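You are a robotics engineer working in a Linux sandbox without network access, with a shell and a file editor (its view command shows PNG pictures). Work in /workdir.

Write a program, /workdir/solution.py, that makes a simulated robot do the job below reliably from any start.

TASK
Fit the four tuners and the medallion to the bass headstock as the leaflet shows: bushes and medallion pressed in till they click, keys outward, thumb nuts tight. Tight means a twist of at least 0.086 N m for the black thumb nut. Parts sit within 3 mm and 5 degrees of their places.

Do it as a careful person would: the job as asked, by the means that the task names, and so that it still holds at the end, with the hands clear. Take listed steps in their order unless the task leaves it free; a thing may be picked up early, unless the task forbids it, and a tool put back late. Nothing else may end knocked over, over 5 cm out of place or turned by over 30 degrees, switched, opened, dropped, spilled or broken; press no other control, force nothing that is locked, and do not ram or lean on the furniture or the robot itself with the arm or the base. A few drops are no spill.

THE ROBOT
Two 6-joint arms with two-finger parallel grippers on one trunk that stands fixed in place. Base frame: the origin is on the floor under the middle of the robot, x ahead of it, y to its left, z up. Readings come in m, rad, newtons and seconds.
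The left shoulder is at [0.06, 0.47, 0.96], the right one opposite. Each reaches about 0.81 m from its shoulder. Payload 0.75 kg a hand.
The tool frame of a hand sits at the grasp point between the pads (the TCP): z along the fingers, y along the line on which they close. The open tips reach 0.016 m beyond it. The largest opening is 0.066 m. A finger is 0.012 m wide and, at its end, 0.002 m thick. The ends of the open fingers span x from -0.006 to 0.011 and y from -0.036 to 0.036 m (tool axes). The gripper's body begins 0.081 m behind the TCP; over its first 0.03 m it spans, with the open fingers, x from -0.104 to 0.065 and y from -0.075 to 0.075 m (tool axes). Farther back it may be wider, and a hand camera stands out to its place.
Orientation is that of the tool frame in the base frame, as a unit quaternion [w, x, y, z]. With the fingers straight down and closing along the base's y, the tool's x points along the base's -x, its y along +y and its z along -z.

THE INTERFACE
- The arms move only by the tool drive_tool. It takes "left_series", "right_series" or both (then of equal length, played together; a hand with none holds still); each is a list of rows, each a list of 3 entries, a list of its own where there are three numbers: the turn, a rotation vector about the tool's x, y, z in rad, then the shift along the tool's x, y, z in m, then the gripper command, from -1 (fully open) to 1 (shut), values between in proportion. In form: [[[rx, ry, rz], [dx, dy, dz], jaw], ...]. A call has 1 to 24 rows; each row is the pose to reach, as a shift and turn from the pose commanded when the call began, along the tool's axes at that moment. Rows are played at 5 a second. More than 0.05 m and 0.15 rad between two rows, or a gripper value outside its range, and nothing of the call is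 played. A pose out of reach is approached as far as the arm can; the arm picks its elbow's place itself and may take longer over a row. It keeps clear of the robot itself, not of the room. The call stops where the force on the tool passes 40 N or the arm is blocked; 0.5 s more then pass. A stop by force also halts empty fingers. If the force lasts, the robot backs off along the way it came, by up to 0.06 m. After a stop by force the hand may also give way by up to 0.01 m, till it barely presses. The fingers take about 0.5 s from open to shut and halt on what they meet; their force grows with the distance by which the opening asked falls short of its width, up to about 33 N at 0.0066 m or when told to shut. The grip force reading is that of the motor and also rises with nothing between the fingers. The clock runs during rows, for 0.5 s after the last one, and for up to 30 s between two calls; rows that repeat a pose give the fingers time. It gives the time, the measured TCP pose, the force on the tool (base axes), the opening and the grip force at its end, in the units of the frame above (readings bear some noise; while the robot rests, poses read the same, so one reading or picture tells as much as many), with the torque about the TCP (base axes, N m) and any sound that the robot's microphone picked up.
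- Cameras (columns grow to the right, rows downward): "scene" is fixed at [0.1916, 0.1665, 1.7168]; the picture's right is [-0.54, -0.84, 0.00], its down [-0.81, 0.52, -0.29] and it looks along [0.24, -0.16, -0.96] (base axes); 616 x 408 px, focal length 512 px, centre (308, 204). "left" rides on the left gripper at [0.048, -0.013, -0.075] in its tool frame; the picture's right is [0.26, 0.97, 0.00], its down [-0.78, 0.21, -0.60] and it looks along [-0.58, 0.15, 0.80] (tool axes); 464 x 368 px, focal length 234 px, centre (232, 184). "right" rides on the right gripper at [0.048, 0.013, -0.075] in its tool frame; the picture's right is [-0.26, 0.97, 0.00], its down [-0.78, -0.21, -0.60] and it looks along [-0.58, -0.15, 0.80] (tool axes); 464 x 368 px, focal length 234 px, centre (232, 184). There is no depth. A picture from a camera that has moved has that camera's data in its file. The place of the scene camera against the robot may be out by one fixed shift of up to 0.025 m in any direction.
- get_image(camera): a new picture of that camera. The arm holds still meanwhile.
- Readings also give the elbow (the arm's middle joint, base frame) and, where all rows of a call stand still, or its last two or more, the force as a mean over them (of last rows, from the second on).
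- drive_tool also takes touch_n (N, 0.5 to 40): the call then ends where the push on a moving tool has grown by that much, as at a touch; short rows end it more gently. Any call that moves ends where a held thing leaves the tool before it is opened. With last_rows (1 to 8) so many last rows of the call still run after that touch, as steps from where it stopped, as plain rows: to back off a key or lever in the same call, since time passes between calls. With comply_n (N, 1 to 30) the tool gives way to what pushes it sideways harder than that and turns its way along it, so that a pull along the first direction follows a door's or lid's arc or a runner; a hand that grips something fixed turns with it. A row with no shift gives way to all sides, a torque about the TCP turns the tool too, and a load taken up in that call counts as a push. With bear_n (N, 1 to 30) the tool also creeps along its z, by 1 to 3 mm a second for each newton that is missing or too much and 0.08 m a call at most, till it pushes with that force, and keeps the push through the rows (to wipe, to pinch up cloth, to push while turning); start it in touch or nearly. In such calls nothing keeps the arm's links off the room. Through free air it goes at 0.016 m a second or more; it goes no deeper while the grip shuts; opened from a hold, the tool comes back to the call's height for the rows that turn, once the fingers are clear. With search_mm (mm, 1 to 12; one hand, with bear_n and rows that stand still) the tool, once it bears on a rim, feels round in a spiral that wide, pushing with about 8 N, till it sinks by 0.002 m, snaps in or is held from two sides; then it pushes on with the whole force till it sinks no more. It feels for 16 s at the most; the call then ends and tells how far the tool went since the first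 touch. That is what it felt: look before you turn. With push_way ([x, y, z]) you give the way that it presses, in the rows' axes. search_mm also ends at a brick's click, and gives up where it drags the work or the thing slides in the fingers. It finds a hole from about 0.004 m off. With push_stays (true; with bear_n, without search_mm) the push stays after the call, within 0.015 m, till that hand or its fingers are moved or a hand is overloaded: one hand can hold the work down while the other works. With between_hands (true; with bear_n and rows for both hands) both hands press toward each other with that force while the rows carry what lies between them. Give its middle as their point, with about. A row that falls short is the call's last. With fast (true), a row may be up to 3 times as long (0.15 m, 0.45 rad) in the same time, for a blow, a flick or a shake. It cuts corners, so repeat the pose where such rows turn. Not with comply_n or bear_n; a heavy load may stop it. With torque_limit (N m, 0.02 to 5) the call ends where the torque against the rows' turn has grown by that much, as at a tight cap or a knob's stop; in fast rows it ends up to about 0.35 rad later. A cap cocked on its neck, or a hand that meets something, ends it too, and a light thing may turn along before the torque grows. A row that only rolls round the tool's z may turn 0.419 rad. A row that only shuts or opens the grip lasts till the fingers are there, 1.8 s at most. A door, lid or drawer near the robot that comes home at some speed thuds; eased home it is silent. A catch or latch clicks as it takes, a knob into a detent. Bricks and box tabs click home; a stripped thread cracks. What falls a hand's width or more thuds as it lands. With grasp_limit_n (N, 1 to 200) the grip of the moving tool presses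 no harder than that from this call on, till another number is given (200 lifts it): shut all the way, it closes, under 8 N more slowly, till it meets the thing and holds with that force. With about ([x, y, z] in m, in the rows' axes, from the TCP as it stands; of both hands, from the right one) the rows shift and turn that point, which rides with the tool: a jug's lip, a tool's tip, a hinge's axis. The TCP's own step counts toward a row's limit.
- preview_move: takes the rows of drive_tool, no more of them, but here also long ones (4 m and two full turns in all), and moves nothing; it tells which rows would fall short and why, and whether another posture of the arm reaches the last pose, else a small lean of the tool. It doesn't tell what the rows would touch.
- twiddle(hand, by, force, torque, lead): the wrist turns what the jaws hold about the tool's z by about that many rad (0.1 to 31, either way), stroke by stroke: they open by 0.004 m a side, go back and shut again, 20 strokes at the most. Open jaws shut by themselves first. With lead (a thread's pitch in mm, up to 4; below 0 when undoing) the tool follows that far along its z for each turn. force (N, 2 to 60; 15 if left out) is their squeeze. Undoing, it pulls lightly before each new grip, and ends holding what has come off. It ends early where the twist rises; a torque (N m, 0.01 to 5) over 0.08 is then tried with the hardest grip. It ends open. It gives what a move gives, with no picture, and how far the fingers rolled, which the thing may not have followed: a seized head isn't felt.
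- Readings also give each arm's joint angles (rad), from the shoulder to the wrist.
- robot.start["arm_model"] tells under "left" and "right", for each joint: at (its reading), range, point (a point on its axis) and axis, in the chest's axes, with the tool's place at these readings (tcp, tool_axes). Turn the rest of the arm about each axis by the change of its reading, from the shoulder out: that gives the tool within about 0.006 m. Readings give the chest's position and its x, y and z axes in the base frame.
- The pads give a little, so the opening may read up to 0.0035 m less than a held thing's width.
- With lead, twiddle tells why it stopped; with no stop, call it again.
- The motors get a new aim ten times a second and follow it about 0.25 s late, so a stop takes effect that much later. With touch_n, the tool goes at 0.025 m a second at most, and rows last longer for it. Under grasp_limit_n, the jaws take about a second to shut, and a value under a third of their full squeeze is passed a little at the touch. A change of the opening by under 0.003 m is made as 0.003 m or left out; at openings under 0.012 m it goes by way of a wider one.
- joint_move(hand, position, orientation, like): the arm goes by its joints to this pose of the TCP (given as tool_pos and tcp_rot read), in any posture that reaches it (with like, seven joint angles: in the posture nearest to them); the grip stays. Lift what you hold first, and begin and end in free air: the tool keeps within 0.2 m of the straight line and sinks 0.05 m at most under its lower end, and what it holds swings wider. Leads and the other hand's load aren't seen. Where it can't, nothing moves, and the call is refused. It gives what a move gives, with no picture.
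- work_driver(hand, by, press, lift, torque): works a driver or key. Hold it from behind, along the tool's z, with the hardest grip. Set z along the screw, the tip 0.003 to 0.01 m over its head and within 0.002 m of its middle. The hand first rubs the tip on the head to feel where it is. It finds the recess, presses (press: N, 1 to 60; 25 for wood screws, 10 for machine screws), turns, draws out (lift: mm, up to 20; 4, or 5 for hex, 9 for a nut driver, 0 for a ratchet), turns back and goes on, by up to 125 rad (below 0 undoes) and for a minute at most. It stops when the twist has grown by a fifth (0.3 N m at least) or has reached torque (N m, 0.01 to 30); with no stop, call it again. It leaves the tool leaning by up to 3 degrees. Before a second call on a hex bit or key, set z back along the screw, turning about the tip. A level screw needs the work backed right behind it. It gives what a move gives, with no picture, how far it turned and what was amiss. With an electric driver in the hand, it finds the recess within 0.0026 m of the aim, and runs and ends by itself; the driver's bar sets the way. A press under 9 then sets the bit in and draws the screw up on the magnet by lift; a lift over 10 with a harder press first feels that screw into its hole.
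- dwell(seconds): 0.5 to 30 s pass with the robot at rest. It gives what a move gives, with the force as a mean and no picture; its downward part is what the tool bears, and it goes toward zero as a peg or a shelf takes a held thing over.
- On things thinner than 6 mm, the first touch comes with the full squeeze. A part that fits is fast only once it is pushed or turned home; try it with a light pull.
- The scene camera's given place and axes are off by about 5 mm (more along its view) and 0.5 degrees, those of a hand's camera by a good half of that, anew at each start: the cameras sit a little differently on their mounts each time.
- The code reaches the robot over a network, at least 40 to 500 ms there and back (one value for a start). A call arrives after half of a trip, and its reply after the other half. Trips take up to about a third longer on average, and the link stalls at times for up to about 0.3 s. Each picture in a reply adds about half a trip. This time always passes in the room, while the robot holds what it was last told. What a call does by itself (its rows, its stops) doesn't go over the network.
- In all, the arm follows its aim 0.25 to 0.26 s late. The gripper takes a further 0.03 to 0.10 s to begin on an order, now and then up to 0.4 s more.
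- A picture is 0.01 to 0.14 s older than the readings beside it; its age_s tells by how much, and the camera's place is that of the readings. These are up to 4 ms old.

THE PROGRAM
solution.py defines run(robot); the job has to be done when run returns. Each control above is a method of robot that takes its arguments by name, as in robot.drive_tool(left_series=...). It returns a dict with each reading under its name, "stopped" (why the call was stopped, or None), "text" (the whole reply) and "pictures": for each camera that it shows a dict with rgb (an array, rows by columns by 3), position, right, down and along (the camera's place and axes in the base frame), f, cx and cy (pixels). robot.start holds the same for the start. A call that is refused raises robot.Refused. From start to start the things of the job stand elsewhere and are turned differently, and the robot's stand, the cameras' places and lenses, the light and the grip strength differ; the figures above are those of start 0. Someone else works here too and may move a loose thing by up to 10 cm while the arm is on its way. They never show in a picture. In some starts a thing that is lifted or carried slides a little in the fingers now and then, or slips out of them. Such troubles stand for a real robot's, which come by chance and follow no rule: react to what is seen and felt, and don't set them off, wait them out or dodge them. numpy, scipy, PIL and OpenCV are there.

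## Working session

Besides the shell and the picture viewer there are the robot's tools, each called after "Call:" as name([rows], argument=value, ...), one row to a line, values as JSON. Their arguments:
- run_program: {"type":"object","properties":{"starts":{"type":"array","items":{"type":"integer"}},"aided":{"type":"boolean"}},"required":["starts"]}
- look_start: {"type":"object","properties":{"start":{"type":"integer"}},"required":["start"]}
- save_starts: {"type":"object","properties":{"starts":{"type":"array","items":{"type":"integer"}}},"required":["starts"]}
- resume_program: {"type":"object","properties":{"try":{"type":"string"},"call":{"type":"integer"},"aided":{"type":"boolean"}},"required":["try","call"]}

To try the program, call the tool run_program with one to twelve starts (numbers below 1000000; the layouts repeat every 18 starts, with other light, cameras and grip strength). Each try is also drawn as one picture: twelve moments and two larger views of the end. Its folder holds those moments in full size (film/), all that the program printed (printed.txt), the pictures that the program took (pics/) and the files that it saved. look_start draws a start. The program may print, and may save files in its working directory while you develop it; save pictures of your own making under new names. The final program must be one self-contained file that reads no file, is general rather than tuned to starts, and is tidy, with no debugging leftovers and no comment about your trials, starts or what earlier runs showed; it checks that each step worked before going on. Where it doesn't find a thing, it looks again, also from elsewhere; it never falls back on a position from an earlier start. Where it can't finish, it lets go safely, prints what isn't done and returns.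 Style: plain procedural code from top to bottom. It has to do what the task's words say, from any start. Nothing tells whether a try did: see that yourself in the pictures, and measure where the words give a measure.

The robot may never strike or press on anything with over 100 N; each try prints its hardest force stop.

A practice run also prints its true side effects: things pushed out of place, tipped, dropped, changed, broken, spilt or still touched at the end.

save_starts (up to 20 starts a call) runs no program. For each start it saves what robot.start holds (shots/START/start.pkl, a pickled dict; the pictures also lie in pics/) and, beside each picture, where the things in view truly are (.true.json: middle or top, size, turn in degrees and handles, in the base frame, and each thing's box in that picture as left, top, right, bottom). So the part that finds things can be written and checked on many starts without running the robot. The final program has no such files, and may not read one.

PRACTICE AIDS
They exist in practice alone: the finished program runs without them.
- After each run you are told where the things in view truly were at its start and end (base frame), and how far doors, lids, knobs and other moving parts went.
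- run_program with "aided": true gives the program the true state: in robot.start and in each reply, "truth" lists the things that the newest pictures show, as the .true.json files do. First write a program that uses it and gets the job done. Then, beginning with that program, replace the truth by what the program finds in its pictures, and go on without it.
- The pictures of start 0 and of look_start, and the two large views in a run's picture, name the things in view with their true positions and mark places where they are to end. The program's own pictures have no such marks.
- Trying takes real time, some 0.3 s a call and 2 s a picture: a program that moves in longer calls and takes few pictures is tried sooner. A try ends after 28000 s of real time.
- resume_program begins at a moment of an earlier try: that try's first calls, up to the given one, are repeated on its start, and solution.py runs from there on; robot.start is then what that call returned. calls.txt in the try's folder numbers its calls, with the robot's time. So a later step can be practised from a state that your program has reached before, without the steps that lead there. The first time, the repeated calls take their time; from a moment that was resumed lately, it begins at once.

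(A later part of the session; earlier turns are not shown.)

```bash
cd /workdir; ls; wc -l src/*; ls runs | tail -30
```

```text
build.sh
dev
pics
runs
shots
solution.py
src
start0
v
  109 src/a_kin.py
  178 src/b_move.py
  199 src/c_see.py
  137 src/d_cal.py
  197 src/e_survey.py
  275 src/f_skill.py
   65 src/g_bush.py
  151 src/h_plate.py
   77 src/i_nut.py
   55 src/j_post.py
  147 src/m_job.py
   70 src/z_dev.py
 1660 total
055_start28
056_start28
057_start28
058_start1
058_start10
058_start16
058_start24
058_start25
058_start28
059_start1
059_start10
059_start16
059_start24
059_start25
059_start28
060_start25
061_start25
062_start23
063_start30
063_start31
063_start32
063_start33
063_start34
063_start35
063_start37
063_start38
063_start39
063_start40
063_start41
063_start42
```

```bash
cd /workdir; cat src/a_kin.py src/b_move.py
```

```text
"""Fits the bushes, tuner plates, thumb nuts, string posts and the medallion to the bass headstock."""
import cv2
import numpy as np
from scipy.interpolate import CubicSpline
from scipy.spatial.transform import Rotation

MM = 0.001
DEG = np.pi / 180
UP = np.array([0.0, 0.0, 1.0])
HANDS = ("left", "right")

# ---------------------------------------------------------------- the arms

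SHOULDER = {"left": np.array([0.06, 0.47, 0.96]), "right": np.array([0.06, -0.47, 0.96])}
SIDE = {"left": 1, "right": -1}
JOINT_SIGNS = {"left": np.array([-1, 1, 1, -1, 1, -1]), "right": np.ones(6)}
UPPER_ARM = np.array([0.0595, 0.0, 0.3])
FOREARM = 0.3
HAND_LENGTH = 0.1997
REACH = 0.592
EASY_REACH = 0.57
STIFFNESS = np.array([300, 230, 200, 60, 70, 20])
FULL_GAP = 0.066

# Points of the tool frame: between the fingertips' middles, their rear corners, the spots
# with which they press when they lean, and the pads' ends.
TIP = np.array([3.5, 0, 15.8]) * MM
HEEL = np.array([-0.5, 0, 15.8]) * MM
SOLE = np.array([-2.3, 0, 15.2]) * MM
PAD = np.array([3.3, 0, 13]) * MM

state = {}


def rot_y(angle):
    c, s = np.cos(angle), np.sin(angle)
    return np.array([[c, 0, s], [0, 1, 0], [-s, 0, c]])


def rot_z(angle):
    c, s = np.cos(angle), np.sin(angle)
    return np.array([[c, -s, 0], [s, c, 0], [0, 0, 1]])


def rot(vector):
    return cv2.Rodrigues(np.array(vector, float))[0]


def rotvec(matrix):
    return Rotation.from_matrix(matrix).as_rotvec()


def norm(vector):
    return np.linalg.norm(vector, axis=-1)


def wrap(angle):
    return (angle + np.pi) % (2 * np.pi) - np.pi


def other_than(hand):
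    return HANDS[hand == "left"]


def chain(hand, q):
    """The TCP's place and axes at the joint angles q, and its Jacobian."""
    frames = [rot_z(q[0])]
    for turn, angle in zip((rot_y, rot_y, rot_z, rot_y, rot_z), q[1:]):
        frames.append(frames[-1] @ turn(angle))
    elbow = SHOULDER[hand] + frames[1] @ UPPER_ARM
    wrist = elbow + frames[2][:, 2] * FOREARM
    place = wrist + frames[5][:, 2] * HAND_LENGTH
    axes = np.array([frame[:, k] for frame, k in zip(frames, (2, 1, 1, 2, 1, 2))])
    pivots = np.array([SHOULDER[hand], SHOULDER[hand], elbow, wrist, wrist, wrist])
    return place, frames[5], np.vstack([np.cross(axes, place - pivots).T, axes.T])


def forward(hand, q):
    return chain(hand, q)[:2]


def wrist_of(hand, place, axes):
    return place - axes[:, 2] * HAND_LENGTH - SHOULDER[hand]


def inverse(hand, place, axes):
    wrist = wrist_of(hand, place, axes)
    upper, crank = norm(UPPER_ARM), np.arctan2(UPPER_ARM[0], UPPER_ARM[2])
    bend = np.arccos(np.clip((wrist @ wrist - upper**2 - FOREARM**2) / (2 * upper * FOREARM), -1, 1))
    waist = np.arctan2(wrist[1], wrist[0])
    lift = (np.arctan2(norm(wrist[:2]), wrist[2]) - crank
            - np.arctan2(FOREARM * np.sin(bend), upper + FOREARM * np.cos(bend)))
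    m = (rot_z(waist) @ rot_y(lift + bend + crank)).T @ axes
    return np.array([waist, lift, bend + crank, np.arctan2(m[1, 2], m[0, 2]),
                     np.arccos(np.clip(m[2, 2], -1, 1)), np.arctan2(m[2, 1], -m[2, 0])])


def bearing(hand, place):
    return np.arctan2(place[1] - SHOULDER[hand][1], place[0] - SHOULDER[hand][0])


def attitude(heading, lean, roll):
    """Tool axes: fingers down, leaning by lean toward heading, rolled about themselves."""
    return rot_z(heading) @ rot_y(np.pi - lean) @ rot_z(roll)


def flipped(hand, place, lean):
    """The working attitude: leaning outward with the camera outermost, where it looks straight down."""
    return attitude(bearing(hand, place) - SIDE[hand] * 16 * DEG, lean, np.pi)


# ---------------------------------------------------------------- moving

def listen(reply):
    """Counts the parts that are heard to click home, less those that pop out."""
    heard = str(reply.get("heard"))
    state["clicks"] += ("snap" in heard or "click" in heard) - ("pop" in heard)
    return reply


def note(reply):
    state["reading"] = listen(reply)


def reading(hand, name):
    return np.array(state["reading"][f"{hand}_{name}"])


def read_joints(hand):
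    """The joint angles, refined by the finer reading of the TCP's pose."""
    q = np.delete(reading(hand, "joint angles"), 2) * JOINT_SIGNS[hand]
    place, axes, jacobian = chain(hand, q)
    read_axes = Rotation.from_quat(np.roll(reading(hand, "tcp_rot"), -1)).as_matrix()
    miss = np.r_[reading(hand, "tool_pos") - place, rotvec(read_axes @ axes.T)]
    weighted = jacobian.T * np.repeat([100, 1], 3)
    return q + np.linalg.solve(weighted @ jacobian + np.eye(6), weighted @ miss)


def true_joints(hand):
    return read_joints(hand) + state["errors"][hand][:6]


def tool(hand):
    """Where the TCP truly is."""
    return forward(hand, true_joints(hand))


def aim(hand):
    """The true joint angles that the arm was last told to take."""
    return inverse(hand, *state["told"][hand]) + state["errors"][hand][:6]


def steer(hand, q, way=0.0, force=np.zeros(3)):
    """The aim that brings the soft joints to q, each coming the given way, while the TCP pushes with force."""
    load = 21.7 * (rot_y(q[1]) @ UPPER_ARM)[0] + 12.9 * FOREARM * np.sin(q[1] + q[2])
    sag = np.array([0, 2.43 * load, 10, 0, -1, 0]) * 1e-3 + state["drift"][hand]
    friction = np.array([2.2, 4.3 + 1.28 * abs(load), 6.5, 2, 2, 1]) * 1e-3
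    return q - sag + friction * np.clip(way / 1e-3, -1, 1) + force @ chain(hand, q)[2][:3] / STIFFNESS


def jaw_for(hand):
    return float(np.clip(1 - 2 * state["gap"][hand] / FULL_GAP, -1, 1))


def reset_aim(hand):
    """Tells the arm to stay where it is, so that its aim is known again; where it may not, it backs off first."""
    robot = state["robot"]
    for _ in range(6):
        place, axes = state["told"][hand] = forward(hand, steer(hand, read_joints(hand)))
        orientation = np.roll(Rotation.from_matrix(axes).as_quat(), 1)
        try:
            return note(robot.joint_move(hand=hand, position=place.tolist(), orientation=orientation.tolist()))
        except robot.Refused:
            shift = (0.01 * UP + 0.02 * (SHOULDER[hand] - place)) @ axes
            note(robot.drive_tool(**{f"{hand}_series": [[[0, 0, 0], shift.tolist(), jaw_for(hand)]]}))
    raise RuntimeError(f"the {hand} arm is stuck")


def stride(hand, a, b, pace):
    """How many rows it takes from one set of joint angles to another."""
    if np.allclose(a[:5], b[:5]):
        return abs(a[5] - b[5]) / 0.4
    (start, frame), (place, axes) = forward(hand, a), forward(hand, b)
    return max(norm(place - start) / pace, norm(rotvec(frame.T @ axes)) / 0.14)


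def play(hand, aims, gap=None, **options):
    """Drives the arm through a list of aims; tells why it stopped, if it did."""
    if gap is not None:
        state["gap"][hand] = gap
    jaw, poses = jaw_for(hand), []
    for a, b in zip([aim(hand)] + aims, aims):
        count = int(stride(hand, a, b, 0.047)) + 1
        poses += [forward(hand, q - state["errors"][hand][:6]) for q in np.linspace(a, b, count + 1)[1:]]
    for first in range(0, len(poses), 24):
        (start, frame), batch = state["told"][hand], poses[first:first + 24]
        rows = [[rotvec(frame.T @ axes).tolist(), (frame.T @ (place - start)).tolist(), jaw] for place, axes in batch]
        note(state["robot"].drive_tool(**{f"{hand}_series": rows}, **options))
        state["told"][hand] = batch[-1]
        stopped = state["reading"]["stopped"]
        if stopped:
            for either in sorted(HANDS, key=lambda either: either != hand):
                reset_aim(either)
            return stopped
    return None


def follow(hand, path, pace, learning=0.0, push=0.0, **options):
    """Follows path, which gives true joint angles for 0 to 1, in rows no longer than pace, and rests at its end.

    In free air, the share learning of what the joints miss goes into later aims. In touch, it bears down with push.
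    """
    count = int(4.2 * max(stride(hand, path(s), path(s + 0.25), pace) for s in (0, 0.25, 0.5, 0.75))) + 1
    stations = [path(s) for s in np.linspace(0, 1, count + 1)]
    aims = [steer(hand, b, (b - a) * count, -UP * push) for a, b in zip(stations, stations[1:])]
    stopped = play(hand, aims + [aims[-1], steer(hand, stations[-1], 0, -UP * push)], **options)
    if stopped:
        raise RuntimeError(stopped)
    if norm(tool(hand)[0] - forward(hand, stations[-1])[0]) > 0.02:
        reset_aim(hand)
        raise RuntimeError(f"the {hand} hand is not where it was sent")
    lesson = learning * np.clip(true_joints(hand) - stations[-1], -0.006, 0.006)
    state["drift"][hand] = np.clip(state["drift"][hand] + lesson, -0.01, 0.01)


def lowest_tip(hand, q):
    """The height of the lower fingertip at the joint angles q, were the fingers wide open."""
    place, axes = forward(hand, q)
    return (place + axes @ TIP)[2] - abs(axes[2, 1]) * FULL_GAP / 2


def swing(hand, place, axes, **options):
    """Goes to a pose by the joints, in a slight arc, so that the fingers don't dip on the way."""
    start, goal = true_joints(hand), inverse(hand, place, axes)
    first, last = lowest_tip(hand, start), lowest_tip(hand, goal)
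    arc = 0.012 * min(abs(goal - start).max(), 1)**2

    def path(s):
        q = start + (goal - start) * s
        dip = first + (last - first) * s + arc * np.sin(np.pi * s) - lowest_tip(hand, q)
        q[1] += max(dip, 0) / chain(hand, q)[2][2, 1]
        return q

    follow(hand, path, 0.044, 0.15, **options)


def where(hand, point):
    """Where a point of the tool is."""
    place, axes = tool(hand)
    return place + axes @ point


def slide(hand, point, place, axes=None, pace=0.012, **options):
    """Takes a point of the tool to a place in a straight line, while the tool turns to axes."""
    here, now = where(hand, point), tool(hand)[1]
    turn = np.zeros(3) if axes is None else rotvec(axes @ now.T)

    def path(s):
        frame = rot(turn * s) @ now
        return inverse(hand, here + (place - here) * s - frame @ point, frame)

    follow(hand, path, pace, **options)


def nudge(hand, point, shift, turn=0.0, **options):
    """Shifts a point of the tool a little by the shoulder and the wrist alone, which step the finest."""
    q = true_joints(hand)
    _, axes, jacobian = chain(hand, q)
    moves = jacobian[:3] + np.cross(jacobian[3:].T, axes @ point).T
    change, used = np.zeros(6), [1, 3, 4, 5]
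    change[used] = np.linalg.solve(np.vstack([moves, jacobian[5]])[:, used], np.r_[shift, turn])
    change /= max(abs(change).max() / 0.12, 1)
    follow(hand, lambda s: q + change * s, 0.004, **options)


def settle(hand, point, place, within, height, tries=8):
    """Nudges a point of the tool till it is about within a distance of a place and a height of its level."""
    for leeway in np.linspace(1, 1.7, tries):
        miss = place - where(hand, point)
        if norm(miss[:2]) < within * leeway and abs(miss[2]) < height * leeway:
            break
        nudge(hand, point, miss, learning=0.25)


def set_gap(hand, gap, **options):
    play(hand, [aim(hand)], gap, **options)
    return float(reading(hand, "finger_gap"))
```

```bash
cd /workdir; cat src/c_see.py src/d_cal.py
```

```text
# ---------------------------------------------------------------- shapes
# A shape is a list of edge points, each with its outward normal, its tangent and the colour
# in which the inside exceeds the outside. A thing's pose is a 4 x 4 matrix.

BRIGHT = np.array([0.4, 0.5, 0.1])
DARK = -BRIGHT
ANY = np.zeros(3)


def curve(points, tangents, z, tint):
    """A level outline in mm, running anticlockwise round its inside."""
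    tangents = np.c_[tangents / norm(tangents)[:, None], np.zeros(len(points))]
    points = np.c_[points, np.full(len(points), z)] * MM
    return np.stack([points, np.cross(tangents, UP), tangents, np.tile(tint, (len(points), 1))], 1)


def ring(radius, tint, centre=(0, 0), z=0, count=32):
    angles = np.arange(count) * 2 * np.pi / count
    spokes = np.c_[np.cos(angles), np.sin(angles)]
    return curve(centre + spokes * radius, spokes[:, ::-1] * [-1, 1] * radius, z, tint)


def line(a, b, tint, z=0, count=12):
    return curve(np.linspace(a, b, count), np.tile(np.subtract(b, a), (count, 1)), z, tint)


def smooth_outline(points, tint, z=0):
    lengths = np.r_[0, np.cumsum(norm(np.diff(points, axis=0)))]
    spline, along = CubicSpline(lengths, points), np.arange(2, lengths[-1] - 2, 3)
    return curve(spline(along), spline(along, 1), z, tint)


def pose_at(place, axes=np.eye(3)):
    return np.block([[axes, np.reshape(place, (3, 1))], [np.zeros(3), 1]])


def posed(shape, pose):
    result = shape.copy()
    result[:, :3] = shape[:, :3] @ pose[:3, :3].T
    result[:, 0] += pose[:3, 3]
    return result


def spot_on(pose, x=0, y=0, z=0):
    """The place of a thing's point, given in mm along its own axes."""
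    return pose[:3] @ [x * MM, y * MM, z * MM, 1]


def turn_of(pose):
    return np.arctan2(pose[1, 0], pose[0, 0])


def moved(pose, step):
    """A pose shifted by the first three numbers and turned about its origin by the last three."""
    return pose_at(spot_on(pose) + step[:3], rot(step[3:]) @ pose[:3, :3])


HOLES = np.array([[21, 25], [21, -45], [-21, 45], [-21, -25]])
HOLE_RADIUS = 8.85
MEDALLION_HOLE = np.array([0, -87])
HEAD_OUTLINE = smooth_outline([
    (-21, -104.2), (-22.7, -93.9), (-26.5, -86.5), (-33.8, -80.1), (-38.7, -72.5), (-41.1, -62.5), (-41.9, -50),
    (-42.4, -25), (-42.6, 0), (-42.6, 30), (-42.9, 50), (-43, 60), (-42.3, 68.8), (-39.7, 76.2), (-34.5, 80.8),
    (-26.3, 82.5), (-15.1, 80.7), (-3.7, 80.2), (6.2, 81.8), (16.2, 83.6), (27.5, 82.4), (34.4, 79.8), (39.6, 74.9),
    (42.1, 68.7), (43.1, 60), (42.9, 50), (42.6, 30), (42.6, 0), (42.6, -25), (42.3, -50), (41.6, -62.5),
    (38.9, -72.8), (33.2, -81), (26.4, -87), (22.6, -94), (20.9, -104.2)], ANY)
HOLE_RINGS = {tuple(hole): ring(HOLE_RADIUS, DARK, hole) for hole in HOLES}
HOLE_RINGS[tuple(MEDALLION_HOLE)] = ring(2.8, DARK, MEDALLION_HOLE, count=12)
ALL_HOLES = np.concatenate(list(HOLE_RINGS.values()))
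BARE_HEAD = np.r_[HEAD_OUTLINE, ALL_HOLES]

STUD_OFFSET = 23.05
STUD_HEIGHT = 14
WORM = (0, -16.5, 6.5)
KEY_EDGE = np.array([(-14, 4), (-11, 9.6), (-6.5, 14.6), (0, 16.5), (7, 13.6), (11.8, 7.3)])
KEY_MIDDLE = np.array([49, -16.5, 7.5])
KEY_OUTLINE = smooth_outline(np.r_[KEY_EDGE * [1, -1], [(13.3, 0)], KEY_EDGE[::-1]], ANY)
KEY = np.r_[KEY_OUTLINE, line((-33, -2.2), (-18, -2.2), ANY, -1, 8), line((-18, 2.2), (-33, 2.2), ANY, -1, 8)]
PLATE = np.concatenate([
    line((15, -10), (15, 28), ANY, count=16), line((11, 32), (-11, 32), ANY), line((-15, 28), (-15, -10), ANY, count=16),
    ring(9.2, ANY), ring(2.65, ANY, (0, STUD_OFFSET), count=12), posed(KEY_OUTLINE, pose_at(KEY_MIDDLE * MM))])

FINGER_EDGES = [((8.8, 3.38, 13.18), (14.98, 16.34, -16.9), 20),
                ((-2.61, 0.39, 11.63), (-24.25, 6.45, -46.97), 28),
                ((5.8, 0.04, 15.9), (1.26, 0.03, 15.7), 4)]
FINGER_BODIES = [[(8.2, 0, 16), (8.2, 2.2, 16), (-1.2, 0, 16), (-28, 7.5, -57), (20, 5.4, -38), (19.5, 25.8, -39),
                  (20, 34, -57), (20, 7, -57)],
                 [(x, y, z) for y in (6, 24.5) for x, z in ((20, -37), (26, -42), (29.6, -47.5), (29.5, -53), (15, -75))]]


def finger_shape(gap):
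    rows = []
    for side in (1, -1):
        for a, b, count in FINGER_EDGES:
            for point in np.linspace(a, b, count):
                rows.append([(point + [0, gap / 2 / MM, 0]) * MM, point - [3, 4, -15], np.subtract(b, a), DARK]
                            * np.array([[1, side, 1]] * 3 + [[1, 1, 1]]))
    rows = np.array(rows)
    rows[:, 1:3] /= norm(rows[:, 1:3])[..., None]
    return rows


# ---------------------------------------------------------------- pictures

def mount(hand):
    """The place and axes of a hand's camera in the tool frame."""
    errors = state["errors"][hand]
    along = np.array([-0.5766, 0.1545 * SIDE[hand], 0.8023])
    right = np.cross(along, UP) / norm(along[:2])
    return ([0.048, -0.0128 * SIDE[hand], -0.075] + errors[6:9],
            rot(errors[9:]) @ np.array([right, np.cross(along, right), along]).T)


def take(hand):
    picture = listen(state["robot"].get_image(camera=hand))["pictures"][hand]
    return {"hand": hand, "q": read_joints(hand), "gap": float(reading(hand, "finger_gap")), "slack": np.zeros(6),
            "rgb": cv2.GaussianBlur(np.asarray(picture["rgb"], np.float32), (0, 0), 0.7),
            "f": picture["f"], "centre": np.array([picture["cx"], picture["cy"]]) - 0.5}


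def shot_chain(shot):
    return chain(shot["hand"], shot["q"] + state["errors"][shot["hand"]][:6] + shot["slack"])


def camera(shot):
    place, axes, _ = shot_chain(shot)
    offset, turn = mount(shot["hand"])
    return place + axes @ offset, axes @ turn


def project(shot, eye, points):
    seen = (points - eye[0]) @ eye[1]
    return seen[..., :2] / np.maximum(seen[..., 2:], 0.004) * shot["f"] + shot["centre"]


def on_level(shot, pixels, z):
    """Where the rays through some pixels meet the height z."""
    origin, axes = camera(shot)
    rays = np.c_[(pixels - shot["centre"]) / shot["f"], np.ones(len(pixels))] @ axes.T
    return origin + rays * (z - origin[2]) / np.minimum(rays[:, 2:], -0.05)


def sample(image, pixels, how=cv2.INTER_LINEAR):
    return cv2.remap(image, pixels.astype(np.float32), None, how)


def clear_view(shot):
    """A mask of the pixels that the fingers leave free."""
    free = np.ones(shot["rgb"].shape[:2], np.uint8)
    for side in (1, -1):
        for body in FINGER_BODIES:
            corners = (np.array(body) * MM + [0, shot["gap"] / 2, 0]) * [1, side, 1]
            pixels = project(shot, mount(shot["hand"]), corners)
            cv2.fillConvexPoly(free, cv2.convexHull(pixels.round().astype(np.int32)), 0)
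    return cv2.erode(free, np.ones((5, 5), np.uint8), borderValue=0)


def outline_pixels(shot, eye, shape):
    """A shape's points in a picture, with their outward normals there."""
    pixels = project(shot, eye, shape[:, 0])
    across = (project(shot, eye, shape[:, 0] + shape[:, 2] * 1e-4) - pixels)[:, ::-1] * [1, -1]
    outward = project(shot, eye, shape[:, 0] + shape[:, 1] * 1e-4) - pixels
    return pixels, across * (np.sign(np.sum(across * outward, 1)) / (norm(across) + 1e-12))[:, None]


def trace(shot, eye, shape, reach, free):
    """Seeks each point's edge within reach pixels: gives the points found, their pixels and their normals."""
    pixels, normals = outline_pixels(shot, eye, shape)
    steps = np.arange(-reach - 1, reach + 1.01, 0.25)
    grid = pixels[:, None] + normals[:, None] * steps[:, None]
    colours = sample(shot["rgb"], grid, cv2.INTER_CUBIC)
    drop = colours[:, :-6] - colours[:, 6:]
    tints = shape[:, 3]
    strength = np.where(tints.any(1)[:, None], np.einsum("nsc,nc->ns", drop, tints), norm(drop) * 0.6)
    peak = strength[:, 1:-1].argmax(1) + 1
    before, best, after = (strength[np.arange(len(peak)), peak + k] for k in (-1, 0, 1))
    shift = steps[peak + 3] + 0.125 * (before - after) / np.minimum(before - 2 * best + after, -1e-9)
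    found = (best >= before) & (best >= after) & (best > 6) & sample(free, grid, cv2.INTER_NEAREST).all(1)
    return found, (pixels + normals * shift[:, None])[found], normals[found]


def misfit(shot, eye, points, pixels, normals):
    """How far points lie off their edges, in pixels, and how that grows as they shift."""
    seen = (points - eye[0]) @ eye[1]
    slope = np.c_[normals, -np.sum(normals * seen[:, :2], 1) / seen[:, 2]] * shot["f"] / seen[:, 2:]
    return np.sum((project(shot, eye, points) - pixels) * normals, 1), slope @ eye[1].T


def about(origin, points, slope):
    """How the misfit grows as the points shift together and turn about origin."""
    return np.c_[slope, np.cross(points - origin, slope)]


def trust(miss):
    """Weights that leave stray edges out of a fit."""
    scale = max(0.3, 2 * np.median(abs(miss))) if len(miss) else 1
    return 4 / (1 + (miss / scale)**2)


# ---------------------------------------------------------------- calibration

def calibrate_mount(hand, shots):
    """Finds how the camera sits on the hand from the outline of the fingers."""
    errors = state["errors"][hand]
    errors[6:] = 0
    first = shots[0]
    shape, eye = finger_shape(first["gap"]), mount(hand)
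    normals = outline_pixels(first, eye, shape)[1] * 3
    shifts = np.mgrid[-11:12, -10:11, -14:15].reshape(3, -1).T * MM
    pixels = project(first, eye, shape[:, 0] - shifts[:, None])
    light = np.log(first["rgb"] @ BRIGHT + 10)
    contrast = sample(light, pixels + normals) - sample(light, pixels - normals)
    errors[6:9] = shifts[np.clip(contrast, 0, 0.9).sum(1).argmax()]
    doubt = np.repeat([0.005, 0.005], 3)**-2.0
    inside = cv2.erode(np.ones(light.shape, np.uint8), np.ones((5, 5)), borderValue=0)
    for reach in (7, 5, 3, 2, 2):
        matrix, pull, eye = np.diag(doubt), doubt * errors[6:], mount(hand)
        for shot in shots:
            shape = finger_shape(shot["gap"])
            found, pixels, normals = trace(shot, eye, shape, reach, inside)
            miss, slope = misfit(shot, eye, shape[found, 0], pixels, normals)
            rows = -about(eye[0], shape[found, 0], slope)
            matrix += rows.T * trust(miss) @ rows
            pull += rows.T * trust(miss) @ miss
        errors[6:] -= np.linalg.solve(matrix, pull)


def dark_spots(shot):
    """The centres and radii, in pixels, of round dark spots on a light ground."""
    grey = shot["rgb"][..., :2].mean(2)
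    ground = cv2.morphologyEx(grey, cv2.MORPH_CLOSE, np.ones((41, 41), np.uint8))
    spots = []
    for level in (0.62, 0.72, 0.52, 0.8):
        for contour in cv2.findContours((grey < level * ground).astype(np.uint8), cv2.RETR_LIST, cv2.CHAIN_APPROX_NONE)[0]:
            if 18 <= len(contour) <= 160 and cv2.contourArea(contour, True) < 0:
                (x, y), (narrow, wide), _ = cv2.fitEllipse(contour)
                is_round = narrow > 0.5 * wide and abs(cv2.contourArea(contour) / (np.pi * narrow * wide / 4) - 1) < 0.04
                if is_round and all(np.hypot(x - a, y - b) > r for a, b, r in spots):
                    spots.append((x, y, wide / 2))
    return np.array(spots).reshape(-1, 3)


def spot_head(shot):
    """Finds the headstock by the pattern of its four holes: gives its pose and the holes' pixels, or None."""
    spots, eye = dark_spots(shot), camera(shot)
    flat = (on_level(shot, spots[:, :2], eye[0][2] - 1) - eye[0])[:, :2] @ [1, 1j]
    pattern = HOLES @ [1, 1j] * MM
    best, best_cost = None, np.inf
    for i, j in np.argwhere(~np.eye(len(spots), dtype=bool)):
        factor, middle = (flat[i] - flat[j]) / (pattern[1] - pattern[2]), (flat[i] + flat[j]) / 2
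        drop = 1 / abs(factor)
        gaps = abs((middle + factor * pattern)[:, None] - flat) * drop
        if gaps.min(1).max() > 7 * MM:
            continue
        pose = pose_at(eye[0] + drop * np.array([middle.real, middle.imag, -1]), rot_z(np.angle(factor)))
        holes = spots[gaps.argmin(1)]
        depths = (np.array([spot_on(pose, *hole) for hole in HOLES]) - eye[0]) @ eye[1][:, 2]
        if abs(holes[:, 2] * depths / shot["f"] / MM / HOLE_RADIUS - 1.03).max() > 0.3:
            continue
        probes = np.array([[spot_on(pose, x, y) for x in range(-12, 13, 4)] for y in (0, -100, 100)])
        face, neck, beyond = np.median(sample(shot["rgb"], project(shot, eye, probes)), 1)
        cost = gaps.min(1).max() / MM + (norm(neck - face) - norm(beyond - face)) / 10
        if cost < best_cost:
            best, best_cost = (pose, holes[:, :2]), cost
    return best


def adjust(shots):
    """Fits the joints' errors and the headstock's pose to all that the shots show of the headstock."""
    doubt = np.r_[np.tile([1, 1, 1, 3, 3, 3], 2) * DEG, 1, 1, 1, 1]**-2.0
    slack_doubt = (np.repeat([0.05, 0.15], 3) * DEG)**-2.0
    for _ in range(4):
        matrix = np.diag(doubt)
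        pull = doubt * np.r_[state["errors"]["left"][:6], state["errors"]["right"][:6], np.zeros(4)]
        own_fits = []
        for shot in shots:
            marks, pixels, normals = shot["marks"]
            points = spot_on(state["head"]) + marks @ state["head"][:3, :3].T
            place, _, jacobian = shot_chain(shot)
            miss, slope = misfit(shot, camera(shot), points, pixels, normals)
            weights = trust(miss)
            own = -about(place, points, slope) @ jacobian
            rows = np.c_[own * (shot["hand"] == "left"), own * (shot["hand"] == "right"),
                         about(spot_on(state["head"]), points, slope)[:, [0, 1, 2, 5]]]
            own_matrix = own.T * weights @ own + np.diag(slack_doubt)
            link = own.T * weights @ rows
            own_step = np.linalg.solve(own_matrix, own.T * weights @ miss + slack_doubt * shot["slack"])
            own_link = np.linalg.solve(own_matrix, link)
            matrix += rows.T * weights @ rows - link.T @ own_link
            pull += rows.T * weights @ miss - link.T @ own_step
            own_fits.append((own_step, own_link))
            shot["miss"] = miss
        step = -np.linalg.solve(matrix, pull)
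        state["errors"]["left"][:6] += step[:6]
        state["errors"]["right"][:6] += step[6:12]
        state["head"] = moved(state["head"], np.r_[step[12:15], 0, 0, step[15]])
        for shot, (own_step, own_link) in zip(shots, own_fits):
            shot["slack"] -= own_step + own_link @ step


def match_holes(shot):
    """Pairs the holes, where they are expected but for a common shift, with dark spots."""
    spots, eye = dark_spots(shot), camera(shot)
    places = np.array([spot_on(state["head"], *hole) for hole in HOLES])
    expected = project(shot, eye, places)
    radii = HOLE_RADIUS * MM * shot["f"] / ((places - eye[0]) @ eye[1][:, 2])
    shifts = spots[:, :2] - expected[:, None]
    alike = (abs(spots[:, 2] / radii[:, None] - 1.03) < 0.3) & (norm(shifts) < 50)
    pairings = [np.argwhere(alike & (norm(shifts - shift) < 0.8 * radii[:, None])) for shift in shifts[alike]]
    pairs = max(pairings, key=len, default=np.zeros((0, 2), int))
    return pairs[:, 0], spots[pairs[:, 1], :2]


def mark_holes(shot):
    """Notes where a shot shows the headstock's holes; tells whether it does."""
    sighting = spot_head(shot)
    if sighting and norm(spot_on(sighting[0]) - spot_on(state.setdefault("head", sighting[0]))) < 0.08:
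        pose, pixels = sighting
        holes = np.arange(4)[::1 if abs(wrap(turn_of(pose) - turn_of(state["head"]))) < np.pi / 2 else -1]
    elif "head" in state:
        holes, pixels = match_holes(shot)
    else:
        return False
    marks = np.c_[HOLES * MM, np.zeros(4)][holes]
    shot["marks"] = (np.repeat(marks, 2, 0), np.repeat(pixels, 2, 0), np.tile(np.eye(2), (len(holes), 1)))
    return len(holes) >= 3


def calibrate_arms(shots):
    for reach in (8, 4, 2, 2):
        for shot in shots:
            found, pixels, normals = trace(shot, camera(shot), posed(ALL_HOLES, state["head"]), reach, clear_view(shot))
            shot["marks"] = (ALL_HOLES[found, 0], pixels, normals)
        adjust(shots)
```

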